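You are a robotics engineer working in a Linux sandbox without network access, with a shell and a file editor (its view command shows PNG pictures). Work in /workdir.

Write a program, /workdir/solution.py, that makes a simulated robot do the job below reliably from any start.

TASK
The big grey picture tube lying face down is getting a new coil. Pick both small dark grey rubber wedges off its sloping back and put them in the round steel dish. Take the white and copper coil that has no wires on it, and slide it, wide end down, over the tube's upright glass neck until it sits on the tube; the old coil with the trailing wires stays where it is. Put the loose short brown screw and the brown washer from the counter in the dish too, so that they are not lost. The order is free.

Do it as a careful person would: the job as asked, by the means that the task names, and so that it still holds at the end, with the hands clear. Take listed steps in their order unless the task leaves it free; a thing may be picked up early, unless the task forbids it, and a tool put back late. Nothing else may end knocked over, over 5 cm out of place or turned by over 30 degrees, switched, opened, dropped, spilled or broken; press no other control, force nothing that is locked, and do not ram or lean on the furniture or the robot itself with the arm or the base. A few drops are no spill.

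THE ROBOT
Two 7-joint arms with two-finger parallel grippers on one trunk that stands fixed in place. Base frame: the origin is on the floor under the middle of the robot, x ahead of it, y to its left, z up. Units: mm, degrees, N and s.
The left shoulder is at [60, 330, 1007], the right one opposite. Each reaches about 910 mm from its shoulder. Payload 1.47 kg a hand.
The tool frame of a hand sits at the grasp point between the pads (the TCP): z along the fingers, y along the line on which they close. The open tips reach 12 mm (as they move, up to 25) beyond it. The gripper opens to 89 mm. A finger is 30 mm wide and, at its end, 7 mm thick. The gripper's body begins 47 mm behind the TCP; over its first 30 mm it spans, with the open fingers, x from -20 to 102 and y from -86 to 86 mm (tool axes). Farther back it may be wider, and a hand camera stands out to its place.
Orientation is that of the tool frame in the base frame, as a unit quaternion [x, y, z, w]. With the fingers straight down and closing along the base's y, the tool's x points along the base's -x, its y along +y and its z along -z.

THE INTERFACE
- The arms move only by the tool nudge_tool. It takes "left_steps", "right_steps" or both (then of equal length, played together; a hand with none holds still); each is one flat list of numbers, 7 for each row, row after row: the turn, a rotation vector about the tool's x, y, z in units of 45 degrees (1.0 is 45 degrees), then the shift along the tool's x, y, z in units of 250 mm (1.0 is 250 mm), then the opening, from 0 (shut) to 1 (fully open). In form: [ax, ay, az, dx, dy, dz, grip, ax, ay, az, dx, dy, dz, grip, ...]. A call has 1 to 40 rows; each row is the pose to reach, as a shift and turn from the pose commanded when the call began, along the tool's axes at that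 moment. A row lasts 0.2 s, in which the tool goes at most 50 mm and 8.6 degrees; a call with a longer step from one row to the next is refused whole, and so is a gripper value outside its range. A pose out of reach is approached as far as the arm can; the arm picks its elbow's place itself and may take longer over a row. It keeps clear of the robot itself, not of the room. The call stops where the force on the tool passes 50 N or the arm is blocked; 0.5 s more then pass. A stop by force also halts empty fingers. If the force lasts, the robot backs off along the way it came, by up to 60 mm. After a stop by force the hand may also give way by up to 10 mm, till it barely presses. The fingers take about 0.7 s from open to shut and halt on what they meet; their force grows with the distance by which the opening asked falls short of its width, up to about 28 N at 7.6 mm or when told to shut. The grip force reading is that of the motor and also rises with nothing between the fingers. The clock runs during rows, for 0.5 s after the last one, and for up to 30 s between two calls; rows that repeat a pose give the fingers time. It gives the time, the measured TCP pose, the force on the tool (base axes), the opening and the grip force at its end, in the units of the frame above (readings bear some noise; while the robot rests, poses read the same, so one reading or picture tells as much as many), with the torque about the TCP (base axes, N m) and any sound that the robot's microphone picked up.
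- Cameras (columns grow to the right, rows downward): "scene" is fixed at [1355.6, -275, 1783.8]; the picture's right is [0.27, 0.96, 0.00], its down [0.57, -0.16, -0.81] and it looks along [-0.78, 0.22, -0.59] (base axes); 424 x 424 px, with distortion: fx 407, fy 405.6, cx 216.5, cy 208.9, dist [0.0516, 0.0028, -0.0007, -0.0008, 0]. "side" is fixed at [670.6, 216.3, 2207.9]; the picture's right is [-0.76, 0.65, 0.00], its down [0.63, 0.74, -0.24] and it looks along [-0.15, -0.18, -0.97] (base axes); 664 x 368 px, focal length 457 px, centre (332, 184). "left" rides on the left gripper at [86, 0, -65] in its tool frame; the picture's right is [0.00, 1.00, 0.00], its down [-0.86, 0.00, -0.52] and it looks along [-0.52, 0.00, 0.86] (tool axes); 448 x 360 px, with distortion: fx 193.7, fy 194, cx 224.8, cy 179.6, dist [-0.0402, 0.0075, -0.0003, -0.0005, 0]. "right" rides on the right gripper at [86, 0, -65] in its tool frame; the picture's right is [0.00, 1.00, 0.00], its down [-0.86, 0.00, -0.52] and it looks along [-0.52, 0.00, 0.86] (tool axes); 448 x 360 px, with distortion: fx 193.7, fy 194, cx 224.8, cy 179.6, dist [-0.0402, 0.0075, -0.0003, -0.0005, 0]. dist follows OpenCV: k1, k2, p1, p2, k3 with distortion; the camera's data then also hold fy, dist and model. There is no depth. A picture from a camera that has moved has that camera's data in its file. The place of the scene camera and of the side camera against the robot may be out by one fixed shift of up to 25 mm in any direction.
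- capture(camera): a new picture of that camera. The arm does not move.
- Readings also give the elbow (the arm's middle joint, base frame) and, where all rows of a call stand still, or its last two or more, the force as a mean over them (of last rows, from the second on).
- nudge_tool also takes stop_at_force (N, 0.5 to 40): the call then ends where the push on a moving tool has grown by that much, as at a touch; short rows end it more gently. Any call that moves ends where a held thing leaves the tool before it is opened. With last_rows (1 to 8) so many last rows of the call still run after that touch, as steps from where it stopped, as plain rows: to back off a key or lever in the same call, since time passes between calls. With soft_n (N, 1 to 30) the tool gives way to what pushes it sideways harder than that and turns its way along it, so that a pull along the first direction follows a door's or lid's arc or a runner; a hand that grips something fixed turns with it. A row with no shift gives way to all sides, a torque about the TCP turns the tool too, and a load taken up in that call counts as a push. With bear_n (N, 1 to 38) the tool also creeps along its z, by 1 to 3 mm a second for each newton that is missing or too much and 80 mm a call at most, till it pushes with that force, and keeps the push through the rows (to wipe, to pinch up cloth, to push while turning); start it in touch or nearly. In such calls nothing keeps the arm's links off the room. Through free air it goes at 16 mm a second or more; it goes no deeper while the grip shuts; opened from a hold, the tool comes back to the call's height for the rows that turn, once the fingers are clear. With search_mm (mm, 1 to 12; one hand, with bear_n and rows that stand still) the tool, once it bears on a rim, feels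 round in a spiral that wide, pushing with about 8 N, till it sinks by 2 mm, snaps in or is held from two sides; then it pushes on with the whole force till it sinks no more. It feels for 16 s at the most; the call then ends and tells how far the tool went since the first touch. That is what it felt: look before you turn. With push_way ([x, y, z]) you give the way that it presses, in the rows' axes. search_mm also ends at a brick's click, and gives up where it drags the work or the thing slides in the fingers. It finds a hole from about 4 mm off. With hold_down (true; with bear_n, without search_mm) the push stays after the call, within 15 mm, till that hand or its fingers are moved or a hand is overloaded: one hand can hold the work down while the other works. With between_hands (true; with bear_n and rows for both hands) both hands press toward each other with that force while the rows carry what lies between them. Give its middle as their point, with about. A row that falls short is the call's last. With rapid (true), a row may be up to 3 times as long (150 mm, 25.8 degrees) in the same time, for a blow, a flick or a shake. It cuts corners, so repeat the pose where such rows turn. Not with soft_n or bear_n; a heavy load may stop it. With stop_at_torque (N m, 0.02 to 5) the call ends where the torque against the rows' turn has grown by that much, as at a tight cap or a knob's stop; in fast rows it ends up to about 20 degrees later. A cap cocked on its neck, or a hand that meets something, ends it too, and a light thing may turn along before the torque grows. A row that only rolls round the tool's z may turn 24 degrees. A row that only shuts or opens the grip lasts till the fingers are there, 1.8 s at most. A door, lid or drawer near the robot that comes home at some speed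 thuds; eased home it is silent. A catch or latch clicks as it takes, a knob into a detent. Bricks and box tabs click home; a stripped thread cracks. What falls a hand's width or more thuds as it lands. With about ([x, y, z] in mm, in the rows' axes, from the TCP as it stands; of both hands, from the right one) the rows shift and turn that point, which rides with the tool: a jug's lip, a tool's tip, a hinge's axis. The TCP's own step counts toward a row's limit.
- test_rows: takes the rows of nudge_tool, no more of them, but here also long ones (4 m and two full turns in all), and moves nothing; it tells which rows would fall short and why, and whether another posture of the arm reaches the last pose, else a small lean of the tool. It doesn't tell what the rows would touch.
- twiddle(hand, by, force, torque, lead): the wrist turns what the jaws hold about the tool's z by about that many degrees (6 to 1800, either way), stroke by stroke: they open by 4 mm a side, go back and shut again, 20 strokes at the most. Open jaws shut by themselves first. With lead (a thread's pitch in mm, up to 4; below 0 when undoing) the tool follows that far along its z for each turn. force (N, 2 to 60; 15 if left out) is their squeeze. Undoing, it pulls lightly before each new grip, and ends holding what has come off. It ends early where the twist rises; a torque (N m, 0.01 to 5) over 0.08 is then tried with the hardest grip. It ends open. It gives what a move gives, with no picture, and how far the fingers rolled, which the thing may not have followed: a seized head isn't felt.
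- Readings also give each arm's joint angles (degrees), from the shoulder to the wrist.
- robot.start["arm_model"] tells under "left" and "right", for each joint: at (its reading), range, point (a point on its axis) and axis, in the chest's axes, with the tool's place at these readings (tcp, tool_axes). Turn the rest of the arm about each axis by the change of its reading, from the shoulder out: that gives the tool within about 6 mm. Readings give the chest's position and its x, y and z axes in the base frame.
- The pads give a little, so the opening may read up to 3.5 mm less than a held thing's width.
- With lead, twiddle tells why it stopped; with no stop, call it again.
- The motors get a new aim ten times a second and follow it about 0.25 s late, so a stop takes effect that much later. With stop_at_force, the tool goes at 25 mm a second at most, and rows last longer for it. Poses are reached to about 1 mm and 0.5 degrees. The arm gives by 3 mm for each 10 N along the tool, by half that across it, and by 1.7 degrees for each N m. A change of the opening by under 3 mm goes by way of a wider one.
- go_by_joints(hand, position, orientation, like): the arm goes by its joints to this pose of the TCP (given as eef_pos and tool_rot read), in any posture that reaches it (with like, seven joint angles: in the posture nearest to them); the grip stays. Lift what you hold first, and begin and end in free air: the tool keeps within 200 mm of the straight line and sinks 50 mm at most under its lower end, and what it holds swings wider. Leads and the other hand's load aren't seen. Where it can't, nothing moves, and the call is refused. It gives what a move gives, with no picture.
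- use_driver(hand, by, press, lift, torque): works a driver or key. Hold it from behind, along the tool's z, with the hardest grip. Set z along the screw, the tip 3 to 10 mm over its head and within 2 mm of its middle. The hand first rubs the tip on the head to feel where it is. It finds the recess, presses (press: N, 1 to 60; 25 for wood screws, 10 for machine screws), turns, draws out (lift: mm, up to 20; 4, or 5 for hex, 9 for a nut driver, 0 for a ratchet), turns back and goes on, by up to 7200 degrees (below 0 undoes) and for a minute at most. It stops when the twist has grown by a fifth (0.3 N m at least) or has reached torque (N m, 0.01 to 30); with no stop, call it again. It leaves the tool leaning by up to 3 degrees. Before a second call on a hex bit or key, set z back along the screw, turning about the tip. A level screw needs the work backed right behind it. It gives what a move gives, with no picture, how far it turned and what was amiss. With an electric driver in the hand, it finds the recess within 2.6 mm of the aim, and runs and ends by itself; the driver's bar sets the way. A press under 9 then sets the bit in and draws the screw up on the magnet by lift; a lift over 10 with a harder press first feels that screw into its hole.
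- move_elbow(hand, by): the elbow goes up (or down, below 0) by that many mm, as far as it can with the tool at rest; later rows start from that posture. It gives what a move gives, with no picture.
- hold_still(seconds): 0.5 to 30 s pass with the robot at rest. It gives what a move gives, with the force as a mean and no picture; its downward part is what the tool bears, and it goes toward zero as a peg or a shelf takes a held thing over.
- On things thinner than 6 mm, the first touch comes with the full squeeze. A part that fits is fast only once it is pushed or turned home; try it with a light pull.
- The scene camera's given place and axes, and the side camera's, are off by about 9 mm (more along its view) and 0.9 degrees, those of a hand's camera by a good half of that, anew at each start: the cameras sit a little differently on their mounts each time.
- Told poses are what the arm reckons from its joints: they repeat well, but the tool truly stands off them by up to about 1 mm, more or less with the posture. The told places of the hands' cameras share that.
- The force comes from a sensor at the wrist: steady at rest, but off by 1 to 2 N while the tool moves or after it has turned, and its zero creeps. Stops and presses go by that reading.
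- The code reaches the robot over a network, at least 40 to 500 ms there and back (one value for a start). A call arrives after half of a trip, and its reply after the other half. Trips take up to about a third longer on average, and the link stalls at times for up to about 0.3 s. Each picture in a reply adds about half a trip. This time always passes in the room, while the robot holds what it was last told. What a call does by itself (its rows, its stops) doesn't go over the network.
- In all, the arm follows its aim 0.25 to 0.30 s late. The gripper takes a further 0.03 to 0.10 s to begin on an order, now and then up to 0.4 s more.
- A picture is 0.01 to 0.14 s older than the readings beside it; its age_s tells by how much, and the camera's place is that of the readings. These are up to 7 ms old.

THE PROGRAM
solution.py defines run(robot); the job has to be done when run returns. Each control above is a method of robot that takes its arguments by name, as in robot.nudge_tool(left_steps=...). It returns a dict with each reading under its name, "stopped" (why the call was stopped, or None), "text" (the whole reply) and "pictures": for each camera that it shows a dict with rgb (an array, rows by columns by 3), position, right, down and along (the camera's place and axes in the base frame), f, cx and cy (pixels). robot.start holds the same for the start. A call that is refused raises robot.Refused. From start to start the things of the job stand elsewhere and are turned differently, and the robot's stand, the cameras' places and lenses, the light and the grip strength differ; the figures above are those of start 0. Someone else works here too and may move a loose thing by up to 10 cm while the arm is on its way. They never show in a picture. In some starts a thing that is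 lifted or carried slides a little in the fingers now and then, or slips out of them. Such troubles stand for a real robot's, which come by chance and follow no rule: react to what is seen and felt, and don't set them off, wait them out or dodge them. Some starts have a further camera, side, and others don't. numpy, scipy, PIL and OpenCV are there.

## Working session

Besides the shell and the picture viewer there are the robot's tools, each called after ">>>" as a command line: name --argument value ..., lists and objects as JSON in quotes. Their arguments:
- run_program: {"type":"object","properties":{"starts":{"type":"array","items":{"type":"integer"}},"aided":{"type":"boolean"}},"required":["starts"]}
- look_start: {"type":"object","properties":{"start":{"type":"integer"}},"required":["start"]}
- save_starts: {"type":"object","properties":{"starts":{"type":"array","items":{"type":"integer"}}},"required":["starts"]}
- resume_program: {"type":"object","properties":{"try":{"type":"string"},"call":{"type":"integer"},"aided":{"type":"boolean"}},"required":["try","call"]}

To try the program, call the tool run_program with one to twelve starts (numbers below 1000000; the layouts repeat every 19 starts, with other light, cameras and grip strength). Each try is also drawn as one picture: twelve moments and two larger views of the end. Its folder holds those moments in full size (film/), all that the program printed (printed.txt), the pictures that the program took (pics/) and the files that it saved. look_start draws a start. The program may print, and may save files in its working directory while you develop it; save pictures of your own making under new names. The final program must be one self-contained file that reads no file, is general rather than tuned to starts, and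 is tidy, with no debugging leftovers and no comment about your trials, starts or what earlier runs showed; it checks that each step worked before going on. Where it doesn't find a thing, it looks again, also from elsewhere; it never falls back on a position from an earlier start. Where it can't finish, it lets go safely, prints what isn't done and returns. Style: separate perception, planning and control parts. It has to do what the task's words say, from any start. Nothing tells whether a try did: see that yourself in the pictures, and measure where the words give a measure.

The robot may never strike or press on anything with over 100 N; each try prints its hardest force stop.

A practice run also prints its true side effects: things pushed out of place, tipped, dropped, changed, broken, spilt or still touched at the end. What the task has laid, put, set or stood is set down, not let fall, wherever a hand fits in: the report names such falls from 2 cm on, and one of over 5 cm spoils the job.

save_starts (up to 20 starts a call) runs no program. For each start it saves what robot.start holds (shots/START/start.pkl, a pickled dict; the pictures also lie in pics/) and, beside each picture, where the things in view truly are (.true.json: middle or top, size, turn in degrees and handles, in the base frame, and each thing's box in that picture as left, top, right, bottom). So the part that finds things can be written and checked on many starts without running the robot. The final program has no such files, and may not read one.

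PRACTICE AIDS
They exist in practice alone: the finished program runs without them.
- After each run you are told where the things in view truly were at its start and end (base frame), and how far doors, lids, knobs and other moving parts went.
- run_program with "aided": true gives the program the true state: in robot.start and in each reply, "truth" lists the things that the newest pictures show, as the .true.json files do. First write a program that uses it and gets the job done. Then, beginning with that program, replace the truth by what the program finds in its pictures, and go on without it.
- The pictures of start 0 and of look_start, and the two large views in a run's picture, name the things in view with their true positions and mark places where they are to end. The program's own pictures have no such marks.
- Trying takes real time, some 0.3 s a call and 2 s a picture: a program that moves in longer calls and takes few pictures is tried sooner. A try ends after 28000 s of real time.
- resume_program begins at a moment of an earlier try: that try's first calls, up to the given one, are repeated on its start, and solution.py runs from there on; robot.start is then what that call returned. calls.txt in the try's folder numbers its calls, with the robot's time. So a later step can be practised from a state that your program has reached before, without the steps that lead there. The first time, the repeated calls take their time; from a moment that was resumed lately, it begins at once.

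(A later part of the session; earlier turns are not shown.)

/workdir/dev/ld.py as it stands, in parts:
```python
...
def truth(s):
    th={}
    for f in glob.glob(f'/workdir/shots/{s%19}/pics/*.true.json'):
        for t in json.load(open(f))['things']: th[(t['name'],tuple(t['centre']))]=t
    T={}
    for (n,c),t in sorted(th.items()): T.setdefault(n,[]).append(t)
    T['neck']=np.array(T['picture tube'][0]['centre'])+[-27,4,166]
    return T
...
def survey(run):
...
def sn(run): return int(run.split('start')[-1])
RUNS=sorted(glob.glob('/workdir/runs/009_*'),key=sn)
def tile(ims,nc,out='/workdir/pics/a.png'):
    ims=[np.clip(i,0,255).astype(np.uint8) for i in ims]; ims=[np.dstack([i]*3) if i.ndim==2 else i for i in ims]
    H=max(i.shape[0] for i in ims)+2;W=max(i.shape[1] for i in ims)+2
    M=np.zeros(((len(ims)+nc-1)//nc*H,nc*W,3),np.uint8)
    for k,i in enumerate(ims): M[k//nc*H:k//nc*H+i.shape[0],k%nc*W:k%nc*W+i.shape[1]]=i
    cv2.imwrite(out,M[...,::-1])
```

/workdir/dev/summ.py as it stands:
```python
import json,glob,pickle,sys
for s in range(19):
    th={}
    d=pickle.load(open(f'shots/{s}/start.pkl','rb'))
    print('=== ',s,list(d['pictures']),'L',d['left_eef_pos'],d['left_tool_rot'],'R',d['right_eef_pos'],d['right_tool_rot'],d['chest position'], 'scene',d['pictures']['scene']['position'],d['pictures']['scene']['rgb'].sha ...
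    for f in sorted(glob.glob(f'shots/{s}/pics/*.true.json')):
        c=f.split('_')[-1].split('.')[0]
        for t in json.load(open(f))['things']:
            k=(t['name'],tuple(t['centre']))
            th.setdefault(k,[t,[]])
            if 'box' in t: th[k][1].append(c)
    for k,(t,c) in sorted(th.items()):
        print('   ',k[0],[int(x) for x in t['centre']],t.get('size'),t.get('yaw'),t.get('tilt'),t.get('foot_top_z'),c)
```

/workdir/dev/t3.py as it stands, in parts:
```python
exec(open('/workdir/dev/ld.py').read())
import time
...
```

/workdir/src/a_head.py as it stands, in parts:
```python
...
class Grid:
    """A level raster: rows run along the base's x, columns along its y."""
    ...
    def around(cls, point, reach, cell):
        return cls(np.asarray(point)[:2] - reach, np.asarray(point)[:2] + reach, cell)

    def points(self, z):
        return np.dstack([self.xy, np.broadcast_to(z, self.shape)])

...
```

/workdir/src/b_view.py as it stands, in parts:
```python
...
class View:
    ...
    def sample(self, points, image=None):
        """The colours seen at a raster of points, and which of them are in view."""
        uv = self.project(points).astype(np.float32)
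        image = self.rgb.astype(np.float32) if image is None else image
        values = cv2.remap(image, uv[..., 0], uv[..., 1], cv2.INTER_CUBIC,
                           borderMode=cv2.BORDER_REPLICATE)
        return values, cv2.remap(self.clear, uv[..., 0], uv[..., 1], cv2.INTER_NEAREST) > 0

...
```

```bash
cd /workdir && cat dev/base.py dev/ld.py dev/e5.py dev/show.py dev/log.sh
```

```text
import numpy as np, cv2, pickle, time, os
from scipy.spatial.transform import Rotation as Rot

def unit(v):
    v=np.asarray(v,float); return v/np.linalg.norm(v)
def rv(v): return Rot.from_rotvec(v).as_matrix()
def tool_R(az,tilt,roll=0.0):
    """fingers lean by tilt from straight down toward azimuth az; roll 0: camera on the far/upper side"""
    a,t=np.radians(az),np.radians(tilt)
    h=np.array([np.cos(a),np.sin(a),0]); up=np.array([0,0,1.])
    z=np.sin(t)*h-np.cos(t)*up
    x=np.cos(t)*h+np.sin(t)*up
    R=np.column_stack([x,np.cross(z,x),z])
    return R@rv([0,0,np.radians(roll)])
CAM_P=np.array([86,0,-65.]); CAM_A=np.array([-0.5165,0,0.8563])
def look_pose(target,dist,az,tilt,roll=0):
    R=tool_R(az,tilt,roll)
    c=np.asarray(target,float)-dist*(R@CAM_A)
    return c-R@CAM_P,R

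class Kin:
    def __init__(s,m,chest):
        s.at=np.radians(m['at']); s.rng=np.radians(m['range']); s.pt=np.array(m['point'])+chest
        s.ax=np.array([unit(a) for a in m['axis']]); s.tcp=np.array(m['tcp'])+chest
        s.R0=Rot.from_matrix(np.array(m['tool_axes']).T).as_matrix()
    def fk(s,q):
        R=np.eye(3);t=np.zeros(3);P=[];A=[]
        for i in range(7):
            P.append(R@s.pt[i]+t);A.append(R@s.ax[i])
            Ri=cv2.Rodrigues(s.ax[i]*(q[i]-s.at[i]))[0]
            t=t+R@(s.pt[i]-Ri@s.pt[i]);R=R@Ri
        return R@s.tcp+t,R@s.R0,np.array(P),np.array(A)
    def ik(s,p,R,q,it=60):
        q=np.array(q,float)
        for _ in range(it):
            pp,RR,P,A=s.fk(q)
            e=np.r_[(p-pp)/300,Rot.from_matrix(R@RR.T).as_rotvec()]
            if np.abs(e).max()<1e-4: break
            J=np.vstack([np.cross(A,pp-P).T/300,A.T])
            dq=J.T@np.linalg.solve(J@J.T+1e-3*np.eye(6),e)
            q=np.clip(q+dq*min(1,0.3/np.abs(dq).max()),s.rng[:,0]+0.05,s.rng[:,1]-0.05)
        return q,np.abs(e).max()

class Hand:
    def __init__(s,bot,name):
        s.bot=bot;s.name=name;s.grip=1.0
        s.p,s.R=s.pose(); s.Rt=s.R
        s.grip=float(np.clip(bot.last[name+'_opening']/89,0,1))
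    def pose(s):
        r=s.bot.last
        return np.array(r[s.name+'_eef_pos'],float),Rot.from_quat(r[s.name+'_tool_rot']).as_matrix()
    def rd(s,k): return np.array(s.bot.last[s.name+'_'+k])
    def rows(s,poses,grips):
        out=[]
        for (p,R),g in zip(poses,grips):
            out+=list(Rot.from_matrix(s.R.T@R).as_rotvec()/(np.pi/4))+list(s.R.T@(p-s.p)/250)+[float(g)]
        return [float(x) for x in out]
    def move(s,p,R=None,grip=None,step=35,ang=7,hold=0,quiet=False,**kw):
        p=np.asarray(p,float); R=s.Rt if R is None else R
        s.Rt=R
        if grip is not None: s.grip=grip
        p0,R0=s.pose()
        w=Rot.from_matrix(R0.T@R).as_rotvec()
        n=max(1,int(np.ceil(max(np.linalg.norm(p-p0)/step,np.degrees(np.linalg.norm(w))/ang))))
        poses=[(p0+(p-p0)*k/n,R0@rv(w*k/n)) for k in range(1,n+1)]+[(p,R)]*hold
        for i in range(0,len(poses),40):
            ch=poses[i:i+40]
            s.p,s.R=s.pose()
            r=s.bot.call('nudge_tool',**{s.name+'_steps':s.rows(ch,[s.grip]*len(ch))},**kw)
            if r['stopped']: break
        s.p,s.R=s.pose()
        if not quiet: s.log(p,R,r)
        if not kw and (r['stopped'] or np.linalg.norm(s.p-p)>6): raise RuntimeError('move failed '+r['text'])
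        return r
    def jaws(s,mm,n=1):
        s.grip=min(1,mm/89)
        r=s.bot.call('nudge_tool',**{s.name+'_steps':[0,0,0,0,0,0,float(s.grip)]*n})
        s.p,s.R=s.pose()
    def log(s,p,R,r):
        pm,Rm=s.pose()
        print(s.name[0],np.round(pm,1),'e',np.round(np.linalg.norm(pm-p),1),round(np.degrees(Rot.from_matrix(Rm.T@R).magnitude()),1),'F',s.rd('force'),'M',s.rd('moment'),'o',s.rd('opening'),s.rd('grasp_force'),'q',np.round(s.rd('joint angles')).astype(int),(r['stopped'] or '')[:70])
    def go(s,p,R,like=None):
        kw={} if like is None else {'like':[float(x) for x in like]}
        r=s.bot.call('go_by_joints',hand=s.name,position=[float(x) for x in p],orientation=[float(x) for x in Rot.from_matrix(R).as_quat()],**kw)
        pm,Rm=s.pose()
        s.p,s.R=np.array(p,float),R; s.Rt=R
        print(s.name,'go',np.round(p,1),'err',np.round(pm-p,1),'q',s.rd('joint angles'),'el',s.rd('elbow'),r['stopped'],'t',r['t'])
        return r

class Bot:
    def __init__(s,robot):
        s.robot=robot;s.last=dict(robot.start);s.n=0
        s.L=Hand(s,'left');s.Rt=Hand(s,'right')
        s.verbose=False
    def call(s,name,**kw):
        t=time.time()
        r=getattr(s.robot,name)(**kw)
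        s.last.update({k:v for k,v in r.items() if k!='pictures'})
        if s.verbose: print('>>',name,round(time.time()-t,2),list(r.get('pictures',{})),list(r),r['text'])
        return r
    def snap(s,cam,tag=''):
        r=s.call('capture',camera=cam)
        pic=r['pictures'][cam]
        pickle.dump({'pic':pic,'rd':{k:v for k,v in s.last.items() if k not in('pictures','text')}},open(f'snap{s.n:02d}_{cam}_{tag}.pkl','wb'))
        s.n+=1
        return pic
def truth(robot,name):
    T=robot.start['truth']
    return [t for t in T if t['name']==name]
def ext(w):
    y=35.465-(89-w)/2
    return 12+np.sqrt(55.0**2-y*y)-42.04
def seen(b,cam,name,tag='',near=None):
    r=b.call('capture',camera=cam)
    pickle.dump({'pic':r['pictures'][cam],'rd':{k:v for k,v in b.last.items() if k not in('pictures','text')}},open(f'snap{b.n:02d}_{cam}_{tag}.pkl','wb')); b.n+=1
    T=[t for t in r['truth'] if t['name']==name]
    if near is not None: T.sort(key=lambda t:np.linalg.norm(np.array(t['centre'])-near))
    print('seen',name,[T[0].get(k) for k in ('centre','yaw','tilt','foot_top_z')] if T else None)
    return T[0] if T else None

HOMEQ=[0,-46,0,114,0,68,0]
def home(b):
    b.L.go([400,330,1330],tool_R(0,45,0),HOMEQ); b.Rt.go([400,-330,1330],tool_R(0,45,0),HOMEQ)
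import pickle,glob,json,os,sys,numpy as np
src=''.join(open(f).read() for f in sorted(glob.glob('/workdir/src/[a-z]_*.py')))
exec(compile(src,'solution_src','exec'))
def truth(s):
    th={}
    for f in glob.glob(f'/workdir/shots/{s%19}/pics/*.true.json'):
        for t in json.load(open(f))['things']: th[(t['name'],tuple(t['centre']))]=t
    T={}
    for (n,c),t in sorted(th.items()): T.setdefault(n,[]).append(t)
    T['neck']=np.array(T['picture tube'][0]['centre'])+[-27,4,166]
    return T
def loadview(f,mounts=None):
    d=pickle.load(open(f,'rb')); h='left' if '_left' in os.path.basename(f) else 'right'
    return View(h,d['pic'],d['rd'][h+'_opening'],mounts[h] if mounts else np.zeros(6))
def survey(run):
    V=[loadview(f) for f in sorted(glob.glob(run+'/*survey.pkl'))]
    c=run+'/cal.cache'
    if os.path.exists(c) and not os.environ.get('RECAL'):
        m,P=pickle.load(open(c,'rb'))
        for v in V: v.set_mount(m[v.hand])
    else:
        m,P=calibrate(V); pickle.dump((m,P),open(c,'wb'))
    return V,m,P
def sn(run): return int(run.split('start')[-1])
RUNS=sorted(glob.glob('/workdir/runs/009_*'),key=sn)
def tile(ims,nc,out='/workdir/pics/a.png'):
    ims=[np.clip(i,0,255).astype(np.uint8) for i in ims]; ims=[np.dstack([i]*3) if i.ndim==2 else i for i in ims]
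    H=max(i.shape[0] for i in ims)+2;W=max(i.shape[1] for i in ims)+2
    M=np.zeros(((len(ims)+nc-1)//nc*H,nc*W,3),np.uint8)
    for k,i in enumerate(ims): M[k//nc*H:k//nc*H+i.shape[0],k%nc*W:k%nc*W+i.shape[1]]=i
    cv2.imwrite(out,M[...,::-1])
def both(b,lp,rp):
    out={};P={}
    n=1
    for H,(p,az,t) in ((b.L,lp),(b.Rt,rp)):
        p0,R0=H.pose();R=tool_R(az,t);w=Rot.from_matrix(R0.T@R).as_rotvec();P[H.name]=(H,p0,R0,np.array(p,float),w)
        n=max(n,int(np.ceil(1.5*max(np.linalg.norm(p-p0)/45,np.degrees(np.linalg.norm(w))/8))))
    s=np.r_[np.arange(1,n+1)/n,1];s=s*s*(3-2*s)
    for k,(H,p0,R0,p,w) in P.items():
        H.p,H.R=p0,R0
        out[k+'_steps']=H.rows([(p0+(p-p0)*u,R0@rv(w*u)) for u in s],[0]*len(s))
    r=b.call('nudge_tool',**out)
    e=[round(float(np.linalg.norm(H.pose()[0]-p)),1) for H,_,_,p,_ in P.values()]
    if r['stopped'] or max(e)>3: print('TROUBLE',r['text'])
def run(robot):
    b=Bot(robot)
    for H,y in ((b.L,330),(b.Rt,-330)):
        b.call('go_by_joints',hand=H.name,position=[400,y,1330],orientation=[float(x) for x in Rot.from_matrix(tool_R(0,45)).as_quat()],like=HOMEQ)
    for lp,rp in [(([400,330,1330],0,45),([400,-330,1330],0,45)),
                  (([460,480,1330],-40,55),([520,-110,1320],-35,42)),
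                  (([540,300,1330],0,25),([620,-260,1290],5,28)),
                  (([480,110,1330],35,48),([470,-480,1300],45,55))]:
        both(b,lp,rp)
        b.snap('left','survey');b.snap('right','survey')
import sys,cv2,numpy as np,pickle,glob,os
# show.py out scale ncols [crop=x0,y0,x1,y1] pkl...
out=sys.argv[1]; sc=float(sys.argv[2]); nc=int(sys.argv[3]); fs=sys.argv[4:]; crop=None
if fs[0].startswith('crop='): crop=[int(x) for x in fs[0][5:].split(',')]; fs=fs[1:]
ims=[]
for f in fs:
    im=pickle.load(open(f,'rb'))['pic']['rgb'][...,::-1] if f.endswith('pkl') else cv2.imread(f)
    if crop: im=im[crop[1]:crop[3],crop[0]:crop[2]]
    im=cv2.resize(np.ascontiguousarray(im),None,fx=sc,fy=sc,interpolation=cv2.INTER_CUBIC if sc>=1 else cv2.INTER_AREA)
    cv2.putText(im,os.path.basename(f)[:-4],(4,14),0,0.45,(0,255,255),1); ims.append(im)
H=max(i.shape[0] for i in ims);W=max(i.shape[1] for i in ims)
nr=(len(ims)+nc-1)//nc
M=np.zeros((nr*H,nc*W,3),np.uint8)
for k,i in enumerate(ims): M[k//nc*H:k//nc*H+i.shape[0],k%nc*W:k%nc*W+i.shape[1]]=i
cv2.imwrite(out,M)
sed -e "s/  */ /g; s/stopped in row [0-9]* ([a-z ]*): the force.*/TOUCH/; s/ q \[[^]]*\]//" $1/printed.txt | cut -c1-${2:-150}
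```

View /workdir/start0/pics/000_scene.png

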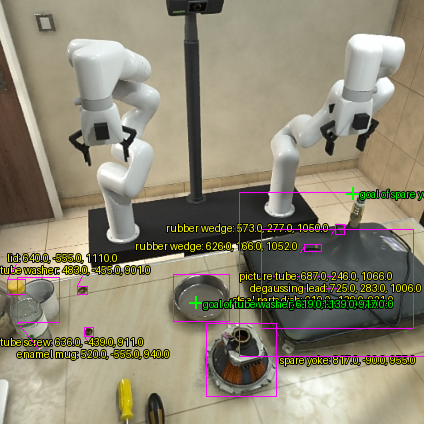

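```bash
cd /workdir && python3 dev/show.py pics/a.png 0.9 4 runs/009_start3/*survey.pkl && python3 dev/summ.py | head -60; python3 - <<'E'
import json
d=json.load(open('/workdir/shots/3/pics/000_scene.true.json'))
for t in d['things']: print(t)
E
```

```text
===  0 ['scene', 'right', 'left', 'side'] L [433.6, 330.0, 1229.1] [0.001, 1.0, 0.001, 0.0] R [327.5, -330.5, 1229.0] [0.0, 1.0, 0.001, 0.0] [-0.1, -0.2, 1006.9] scene [1355.6 -275.  1783.8] (424, 424, 3) (360, 448, 3) 193.7
    degaussing lead [725, 283, 1006] None None None None ['left', 'right', 'scene', 'side']
    enamel mug [520, -555, 940] [118.0, 86.0, 80.0] -180.0 0 [900.0, 980.0] ['right', 'scene', 'side']
    lid [640, -555, 1110] [32.0, 32.0, 13.0] -90.0 0 [1103.0, 1116.0] ['scene', 'side']
    picture tube [687, 246, 1066] [488.0, 431.0, 332.0] -90.0 0 [900.0, 1232.0] ['left', 'right', 'scene', 'side']
    rubber wedge [573, 277, 1050] [42.0, 19.0, 14.0] 163.0 17 [1037.0, 1063.0] ['left', 'scene', 'side']
    rubber wedge [626, 166, 1052] [42.0, 19.0, 13.0] -112.0 11 [1041.0, 1062.0] ['left', 'right', 'scene', 'side']
    spare yoke [817, -90, 955] [146.0, 144.0, 110.0] -86.0 0 [900.0, 1009.0] ['left', 'right', 'scene', 'side']
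    steel parts dish [619, -139, 921] [150.0, 146.0, 42.0] -92.0 0 [900.0, 942.0] ['left', 'right', 'scene', 'side']
    tube screw [636, -439, 911] [21.0, 21.0, 22.0] -169.0 0 [900.0, 922.0] ['right', 'scene', 'side']
    tube washer [483, -455, 901] [26.0, 26.0, 3.0] -43.0 0 [900.0, 903.0] ['right', 'scene', 'side']
===  1 ['scene', 'right', 'left', 'side'] L [327.2, 330.9, 1229.3] [0.0, 1.0, 0.0, 0.001] R [327.2, -329.9, 1229.3] [0.0, 1.0, -0.001, 0.0] [-0.1, 0.0, 1006.9] scene [1194.9 -673.7 2195.3] (424, 424, 3) (360, 448, 3) 193.7
    degaussing lead [675, 333, 1006] None None None None ['left', 'right', 'scene', 'side']
    enamel mug [470, -505, 940] [118.0, 86.0, 80.0] -180.0 0 [900.0, 980.0] ['right', 'scene', 'side']
    kettle lid [478, -655, 1037] [98.0, 98.0, 37.0] 180.0 0 [1019.0, 1056.0] ['right', 'scene', 'side']
    lid [590, -505, 1110] [32.0, 32.0, 13.0] -90.0 0 [1103.0, 1116.0] ['scene', 'side']
    picture tube [637, 296, 1066] [488.0, 431.0, 332.0] -90.0 0 [900.0, 1232.0] ['left', 'right', 'scene', 'side']
    rubber wedge [523, 327, 1050] [42.0, 19.0, 14.0] 163.0 17 [1037.0, 1063.0] ['left', 'scene', 'side']
    rubber wedge [576, 216, 1052] [42.0, 19.0, 13.0] -112.0 11 [1041.0, 1062.0] ['left', 'scene', 'side']
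    spare yoke [786, -89, 955] [146.0, 144.0, 110.0] 146.0 0 [900.0, 1009.0] ['left', 'right', 'scene', 'side']
    steel parts dish [521, -96, 921] [150.0, 146.0, 42.0] 86.0 0 [900.0, 942.0] ['left', 'right', 'scene', 'side']
    stove kettle [495, -655, 1012] [232.0, 199.0, 224.0] 180.0 0 [900.0, 1124.0] ['right', 'scene', 'side']
    tube screw [484, -394, 911] [21.0, 21.0, 22.0] 101.0 0 [900.0, 922.0] ['right', 'scene', 'side']
    tube washer [564, -422, 901] [26.0, 26.0, 3.0] 97.0 0 [900.0, 903.0] ['right', 'scene', 'side']
    water bottle [590, -505, 1006] [64.0, 64.0, 213.0] -90.0 0 [900.0, 1113.0] ['right', 'scene', 'side']
===  2 ['scene', 'right', 'left', 'side'] L [327.1, 329.7, 1229.6] [0.0, 1.0, -0.002, 0.001] R [327.9, -330.2, 1229.1] [0.002, 1.0, -0.001, 0.001] [0.1, 0.1, 1007.0] scene [ 434.4 -719.8 1734. ] (424, 424, 3) (360, 448, 3) 193.7
    enamel mug [520, -455, 940] [118.0, 86.0, 80.0] -180.0 0 [900.0, 980.0] ['right', 'scene', 'side']
    kettle lid [528, -605, 1037] [98.0, 98.0, 37.0] 180.0 0 [1019.0, 1056.0] ['right', 'side']
    lid [640, -455, 1110] [32.0, 32.0, 13.0] -90.0 0 [1103.0, 1116.0] ['right', 'scene', 'side']
    picture tube [687, 346, 1066] [488.0, 431.0, 332.0] -90.0 0 [900.0, 1232.0] ['left', 'right', 'scene', 'side']
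    rubber wedge [573, 377, 1050] [42.0, 19.0, 14.0] 163.0 17 [1037.0, 1063.0] ['left', 'scene', 'side']
    rubber wedge [626, 266, 1052] [42.0, 19.0, 13.0] -112.0 11 [1041.0, 1062.0] ['left', 'scene', 'side']
    spare yoke [721, -131, 955] [146.0, 144.0, 110.0] 35.0 0 [900.0, 1009.0] ['left', 'right', 'scene', 'side']
    steel parts dish [501, -1, 921] [150.0, 146.0, 42.0] 178.0 0 [900.0, 942.0] ['left', 'right', 'scene', 'side']
    stove kettle [545, -605, 1012] [232.0, 199.0, 224.0] 180.0 0 [900.0, 1124.0] ['right', 'side']
    tube screw [672, -336, 911] [21.0, 21.0, 22.0] -118.0 0 [900.0, 922.0] ['left', 'right', 'scene', 'side']
    tube washer [575, -213, 901] [26.0, 26.0, 3.0] 46.0 0 [900.0, 903.0] ['left', 'right', 'scene', 'side']
    water bottle [640, -455, 1006] [64.0, 64.0, 213.0] -90.0 0 [900.0, 1113.0] ['right', 'scene', 'side']
===  3 ['scene', 'right', 'left', 'side'] L [433.8, 329.6, 1229.4] [0.0, 1.0, 0.0, 0.0] R [327.3, -330.0, 1229.4] [0.0, 1.0, 0.0, 0.0] [0.1, -0.0, 1006.8] scene [1199.2  346.8 1956.3] (424, 424, 3) (360, 448, 3) 193.7
    degaussing lead [775, 233, 1006] None None None None ['left', 'scene', 'side']
    picture tube [737, 196, 1066] [488.0, 431.0, 332.0] -90.0 0 [900.0, 1232.0] ['left', 'right', 'scene', 'side']
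    rubber wedge [623, 227, 1050] [42.0, 19.0, 14.0] 163.0 17 [1037.0, 1063.0] ['left', 'scene', 'side']
    rubber wedge [676, 116, 1052] [42.0, 19.0, 13.0] -112.0 11 [1041.0, 1062.0] ['left', 'right', 'scene', 'side']
    spare yoke [893, -213, 955] [146.0, 144.0, 110.0] 108.0 0 [900.0, 1009.0] ['left', 'right', 'scene', 'side']
    steel parts dish [586, -299, 921] [150.0, 146.0, 42.0] 67.0 0 [900.0, 942.0] ['left', 'right', 'scene', 'side']
    tube screw [572, -479, 911] [21.0, 21.0, 22.0] -106.0 0 [900.0, 922.0] ['right', 'scene', 'side']
    tube washer [700, -313, 901] [26.0, 26.0, 3.0] 69.0 0 [900.0, 903.0] ['left', 'scene', 'side']
===  4 ['scene', 'right', 'left', 'side'] L [326.9, 330.4, 1229.3] [-0.001, 1.0, 0.0, 0.0] R [327.1, -330.2, 1229.4] [0.0, 1.0, 0.0, 0.0] [0.0, 0.3, 1007.2] scene [1241.3 -531.7 1729.4] (424, 424, 3) (360, 448, 3) 193.7
    enamel mug [520, -555, 940] [118.0, 86.0, 80.0] -180.0 0 [900.0, 980.0] ['right', 'scene', 'side']
    lid [640, -555, 1110] [32.0, 32.0, 13.0] -90.0 0 [1103.0, 1116.0] ['scene', 'side']
    picture tube [687, 246, 1066] [488.0, 431.0, 332.0] -90.0 0 [900.0, 1232.0] ['left', 'right', 'scene', 'side']
    rubber wedge [573, 277, 1050] [42.0, 19.0, 14.0] 163.0 17 [1037.0, 1063.0] ['left', 'scene', 'side']
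    rubber wedge [626, 166, 1052] [42.0, 19.0, 13.0] -112.0 11 [1041.0, 1062.0] ['left', 'right', 'scene', 'side']
    spare yoke [847, -127, 955] [146.0, 144.0, 110.0] 158.0 0 [900.0, 1009.0] ['left', 'right', 'scene', 'side']
    steel parts dish [494, -238, 921] [150.0, 146.0, 42.0] 60.0 0 [900.0, 942.0] ['left', 'right', 'scene', 'side']
    tube screw [631, -322, 911] [21.0, 21.0, 22.0] 62.0 0 [900.0, 922.0] ['left', 'right', 'scene', 'side']
    tube washer [561, -427, 901] [26.0, 26.0, 3.0] -60.0 0 [900.0, 903.0] ['right', 'scene', 'side']
===  5 ['scene', 'right', 'left', 'side'] L [327.0, 329.8, 1229.7] [0.0, 1.0, 0.0, 0.0] R [327.1, -330.0, 1229.5] [0.0, 1.0, 0.0, 0.0] [0.0, -0.1, 1006.8] scene [ 742.4  724.2 1927.8] (424, 424, 3) (360, 448, 3) 193.7
    enamel mug [520, -505, 940] [118.0, 86.0, 80.0] -180.0 0 [900.0, 980.0] ['right', 'scene', 'side']
    kettle lid [528, -655, 1037] [98.0, 98.0, 37.0] 180.0 0 [1019.0, 1056.0] ['right', 'scene', 'side']
{'name': 'rubber wedge', 'centre': [623.0, 227.0, 1050.0], 'size': [42.0, 19.0, 14.0], 'yaw': 163.0, 'tilt': 17, 'foot_top_z': [1037.0, 1063.0], 'box': [267, 272, 282, 284]}
{'name': 'steel parts dish', 'centre': [586.0, -299.0, 921.0], 'size': [150.0, 146.0, 42.0], 'yaw': 67.0, 'tilt': 0, 'foot_top_z': [900.0, 942.0], 'box': [114, 210, 157, 245]}
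{'name': 'rubber wedge', 'centre': [676.0, 116.0, 1052.0], 'size': [42.0, 19.0, 13.0], 'yaw': -112.0, 'tilt': 11, 'foot_top_z': [1041.0, 1062.0], 'box': [223, 270, 237, 283]}
{'name': 'spare yoke', 'centre': [893.0, -213.0, 955.0], 'size': [146.0, 144.0, 110.0], 'yaw': 108.0, 'tilt': 0, 'foot_top_z': [900.0, 1009.0], 'box': [68, 278, 127, 338]}
{'name': 'picture tube', 'centre': [737.0, 196.0, 1066.0], 'size': [488.0, 431.0, 332.0], 'yaw': -90.0, 'tilt': 0, 'foot_top_z': [900.0, 1232.0], 'box': [144, 242, 352, 427]}
{'name': 'tube screw', 'centre': [572.0, -479.0, 911.0], 'size': [21.0, 21.0, 22.0], 'yaw': -106.0, 'tilt': 0, 'foot_top_z': [900.0, 922.0], 'box': [97, 209, 103, 215]}
{'name': 'tube washer', 'centre': [700.0, -313.0, 901.0], 'size': [26.0, 26.0, 3.0], 'yaw': 69.0, 'tilt': 0, 'foot_top_z': [900.0, 903.0], 'box': [110, 251, 118, 258]}
{'name': 'degaussing lead', 'centre': [775.0, 233.0, 1006.0], 'corners': [[905.0, 223.0, 975.0], [693.0, 421.0, 990.0], [589.0, 438.0, 970.0], [727.0, -38.0, 974.0]], 'top_z': 1029.0, 'box': [175, 277, 348, 386]}Traceback (most recent call last):
  File "/workdir/dev/summ.py", line 5, in <module>
    print('=== ',s,list(d['pictures']),'L',d['left_eef_pos'],d['left_tool_rot'],'R',d['right_eef_pos'],d['right_tool_rot'],d['chest position'], 'scene',d['pictures']['scene']['position'],d['pictures']['scene']['rgb'].shape,d['pictures']['left']['rgb'].shape,d['pictures']['left']['f'])
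    ~~~~~^^^^^^^^^^^^^^^^^^^^^^^^^^^^^^^^^^^^^^^^^^^^^^^^^^^^^^^^^^^^^^^^^^^^^^^^^^^^^^^^^^^^^^^^^^^^^^^^^^^^^^^^^^^^^^^^^^^^^^^^^^^^^^^^^^^^^^^^^^^^^^^^^^^^^^^^^^^^^^^^^^^^^^^^^^^^^^^^^^^^^^^^^^^^^^^^^^^^^^^^^^^^^^^^^^^^^^^^^^^^^^^^^^^^^^^^^^^^^^^^^^^^^^^^^^^^^^^^^^^^^^^^^^^^^^^^^^^^
BrokenPipeError: [Errno 32] Broken pipe
```

View /workdir/pics/a.png

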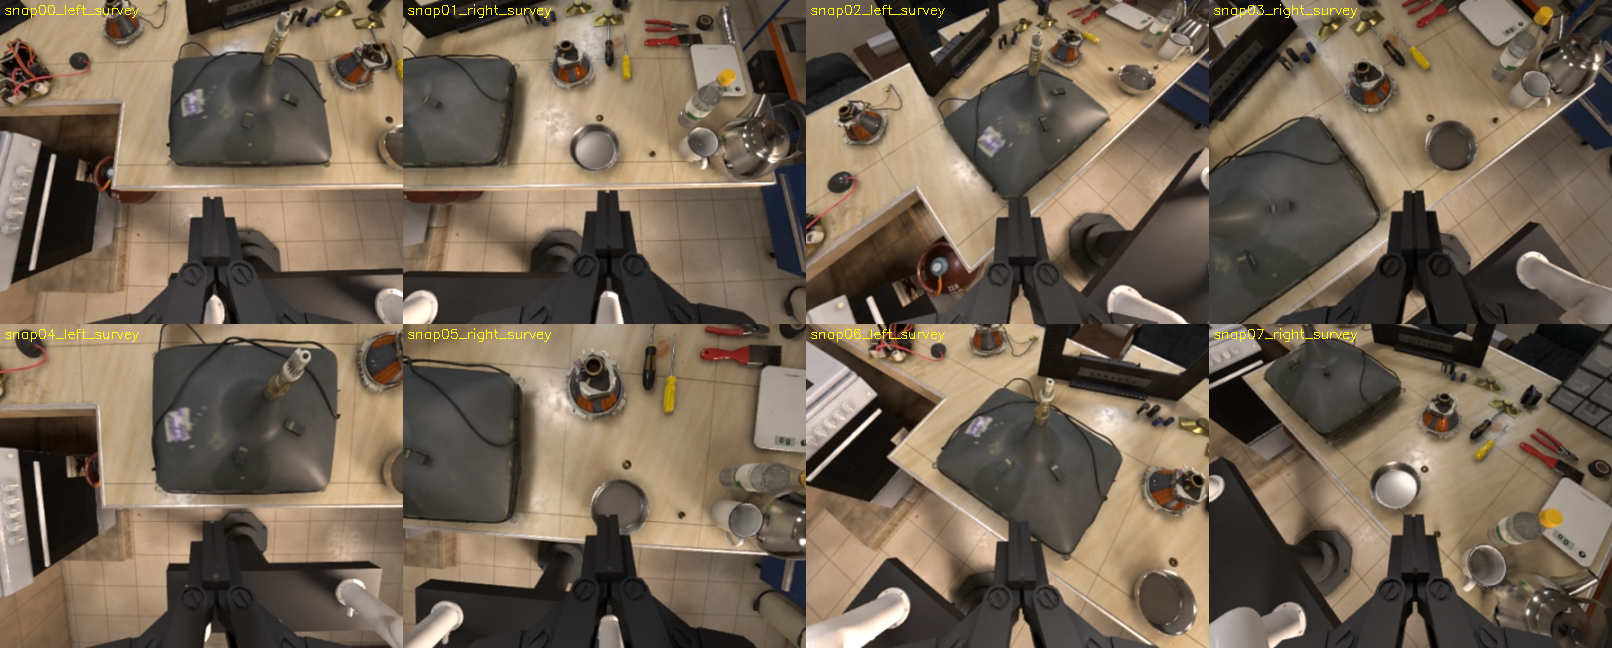

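```bash
cd /workdir && cat > dev/t4.py <<'E'
exec(open('/workdir/dev/ld.py').read())
ims=[]
for run in RUNS:
    V,m,P=survey(run)
    g=Grid((330,-700),(1050,650),3.0)
    pts=g.points(900.0)
    S=[v.sample(pts) for v in V]
    A=np.array([np.where(ok[...,None],c,np.nan) for c,ok in S])
    med=np.nan_to_num(np.nanmedian(A,0))
    im=np.ascontiguousarray(med[::-1,::-1])
    cv2.putText(im,str(sn(run)),(4,16),0,0.6,(255,0,0),2)
    ims.append(im)
tile(ims,3)
E
python3 -W ignore dev/t4.py
```

```text
(no output)
```

View /workdir/pics/a.png

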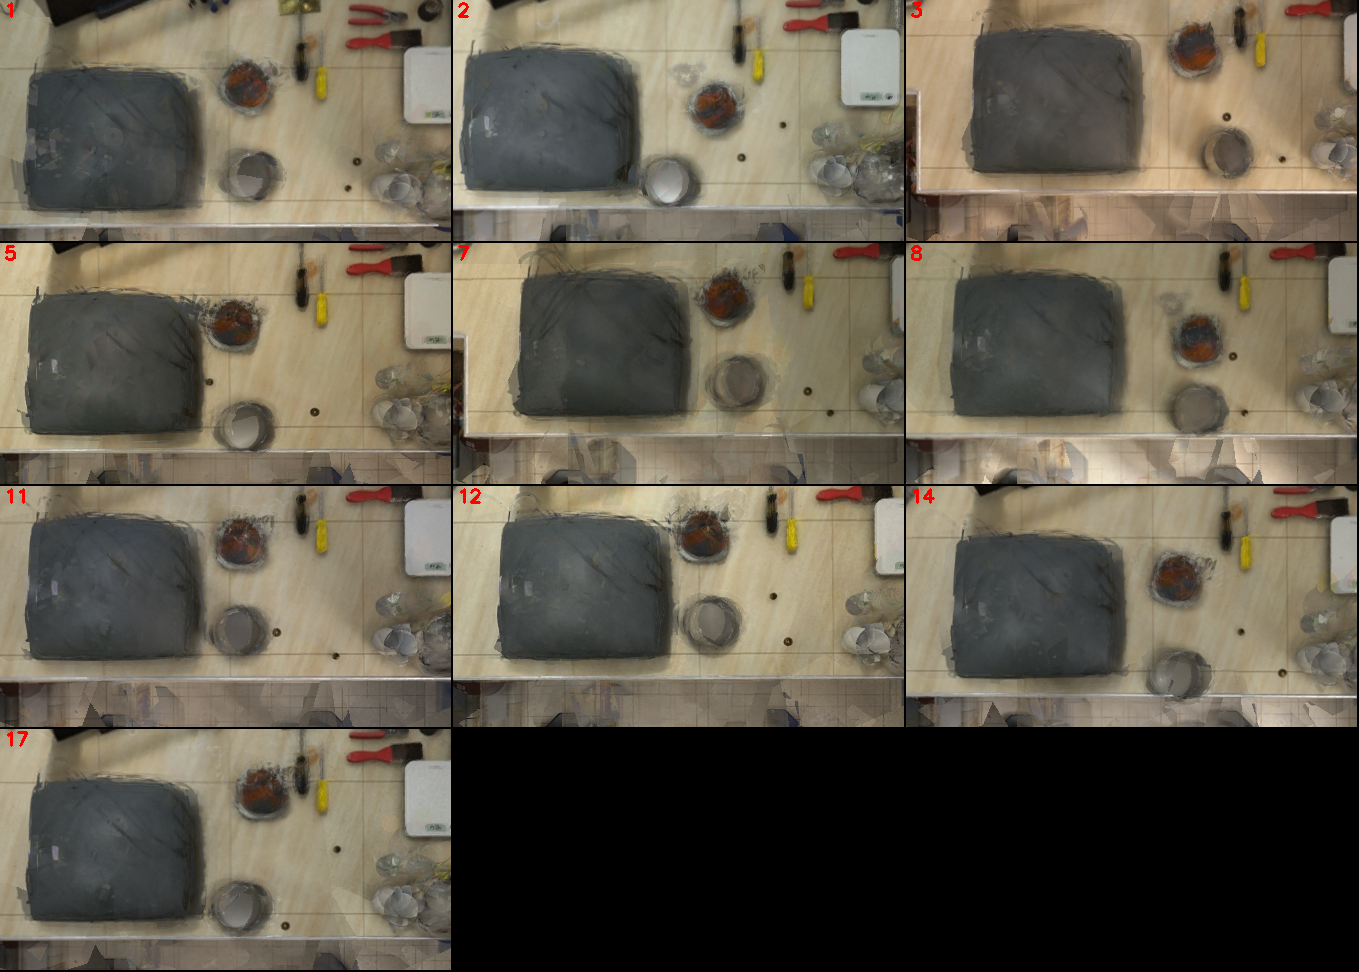

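```bash
cd /workdir && cat > dev/t5.py <<'E'
exec(open('/workdir/dev/ld.py').read())
ims=[]
for run in RUNS[::2]:
    V,m,P=survey(run); T=truth(sn(run))
    g=Grid.around(T['neck'],135,1.0)
    for k in (0,2,4,6,3):
        c,ok=V[k].sample(g.points(1055.0))
        ims.append((c*ok[...,None])[::-1,::-1][70:]*1.6)
tile(ims,5)
for run in RUNS:
    V,m,P=survey(run); T=truth(sn(run))
    g=Grid((520,-420),(900,-50),3.0)
    out=[]
    for v in V:
        c,ok=v.sample(g.points(900.0)); c=c[ok]
        if len(c)<500: out.append('-');continue
        l=c.sum(1); out.append(v.hand[0]+str(np.round(np.median(c[l>np.percentile(l,50)],0)).astype(int)))
    print(sn(run),*out)
E
python3 -W ignore dev/t5.py
```

```text
1 l[160 152 124] r[195 179 151] l[166 158 129] r[174 158 127] l[165 158 129] r[178 161 132] l[132 125 101] r[194 179 152]
2 l[182 173 147] r[186 181 156] l[180 170 144] r[176 171 144] l[191 181 154] r[167 163 139] l[200 190 160] r[180 177 154]
3 l[186 158 122] r[202 179 151] l[190 162 124] r[175 153 122] l[188 160 124] r[185 162 132] l[198 169 131] r[177 157 133]
5 l[177 163 127] r[196 175 142] l[170 155 120] r[172 152 116] l[165 151 118] r[172 153 120] l[170 157 121] r[194 174 140]
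7 l[174 156 118] r[131 125 104] l[166 149 112] r[135 127  99] l[167 149 113] r[138 131 107] l[163 146 110] r[138 132 111]
8 l[128 119  94] r[158 144 117] l[140 131 104] r[161 146 115] l[142 132 104] r[157 144 116] l[155 146 115] r[151 137 109]
11 l[166 151 122] r[180 170 152] l[171 155 125] r[175 163 138] l[194 177 144] r[172 162 141] l[159 145 117] r[173 164 148]
12 l[189 179 148] r[217 206 176] l[171 162 132] r[190 176 141] l[183 173 142] r[208 195 162] l[163 154 126] r[196 184 157]
14 l[154 144 119] r[188 177 152] l[144 134 110] r[176 164 136] l[157 147 121] r[160 150 126] l[156 146 120] r[171 161 137]
17 l[152 141 116] r[214 207 185] l[157 146 119] r[170 161 136] l[149 138 114] r[183 175 149] l[136 126 102] r[170 164 145]
```

View /workdir/pics/a.png

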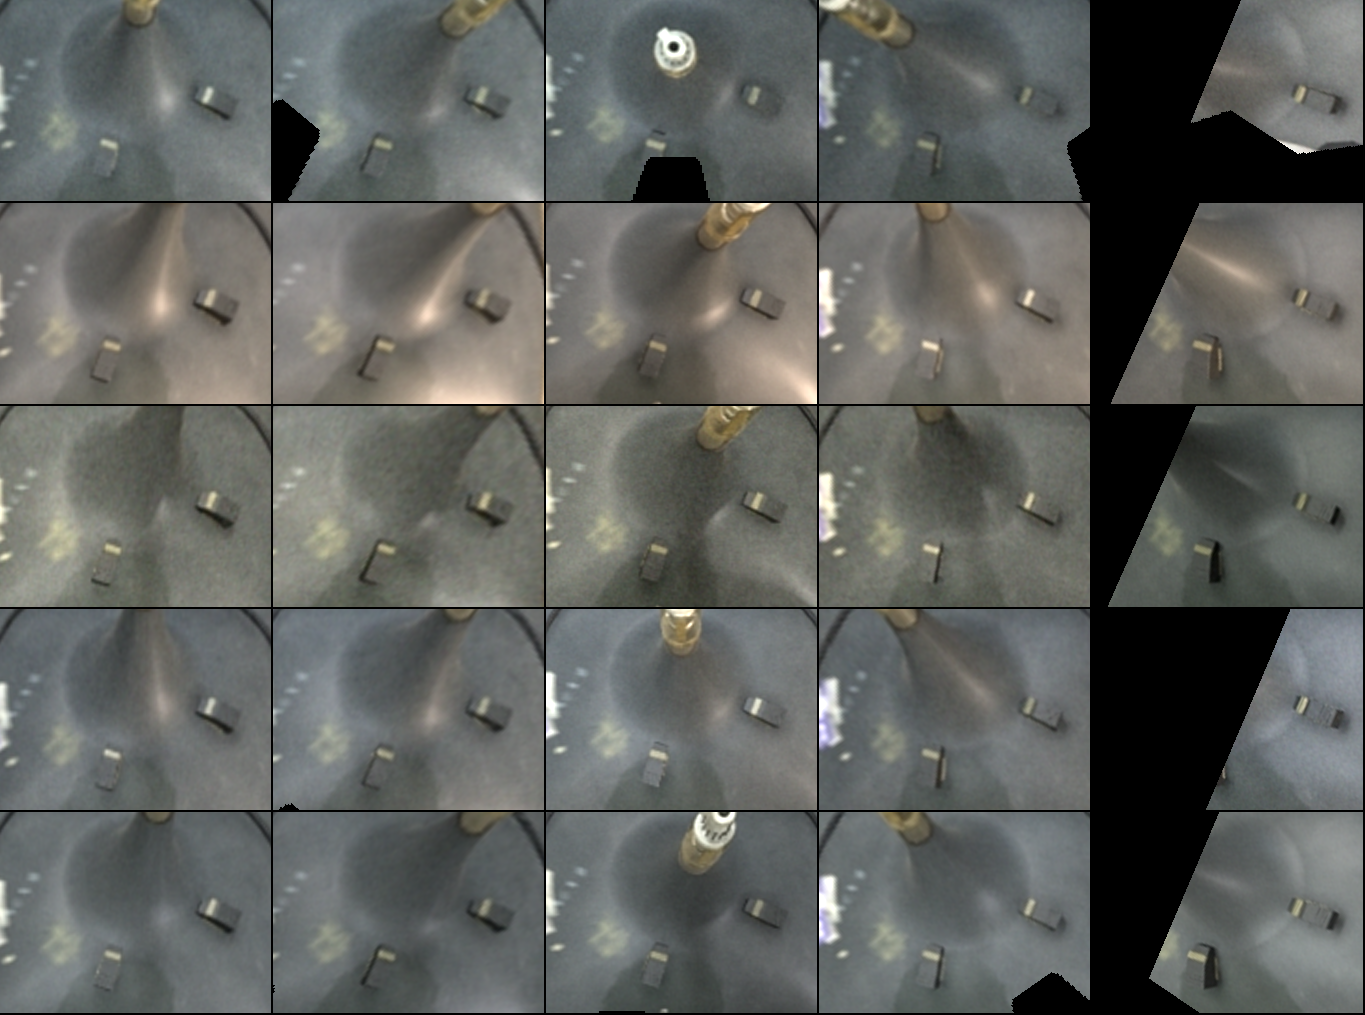

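```bash
cd /workdir && cat > dev/t6.py <<'E'
exec(open('/workdir/dev/ld.py').read())
ims=[]
for run in RUNS[::2]:
    V,m,P=survey(run); T=truth(sn(run))
    g=Grid.around(T['neck'],30,0.5)
    for k in (0,2,4,6):
        c,ok=V[k].sample(g.points(1232.0))
        ims.append((c*ok[...,None])[::-1,::-1])
    g=Grid.around(T['spare yoke'][0]['centre'],60,1.0)
    for k in (1,3,5,7):
        c,ok=V[k].sample(g.points(1009.5))
        ims.append((c*ok[...,None])[::-1,::-1])
    g=Grid.around(T['steel parts dish'][0]['centre'],96,1.6)
    for k in (1,3,5,7):
        c,ok=V[k].sample(g.points(942))
        ims.append((c*ok[...,None])[::-1,::-1])
tile(ims,12)
E
python3 -W ignore dev/t6.py
```

```text
(no output)
```

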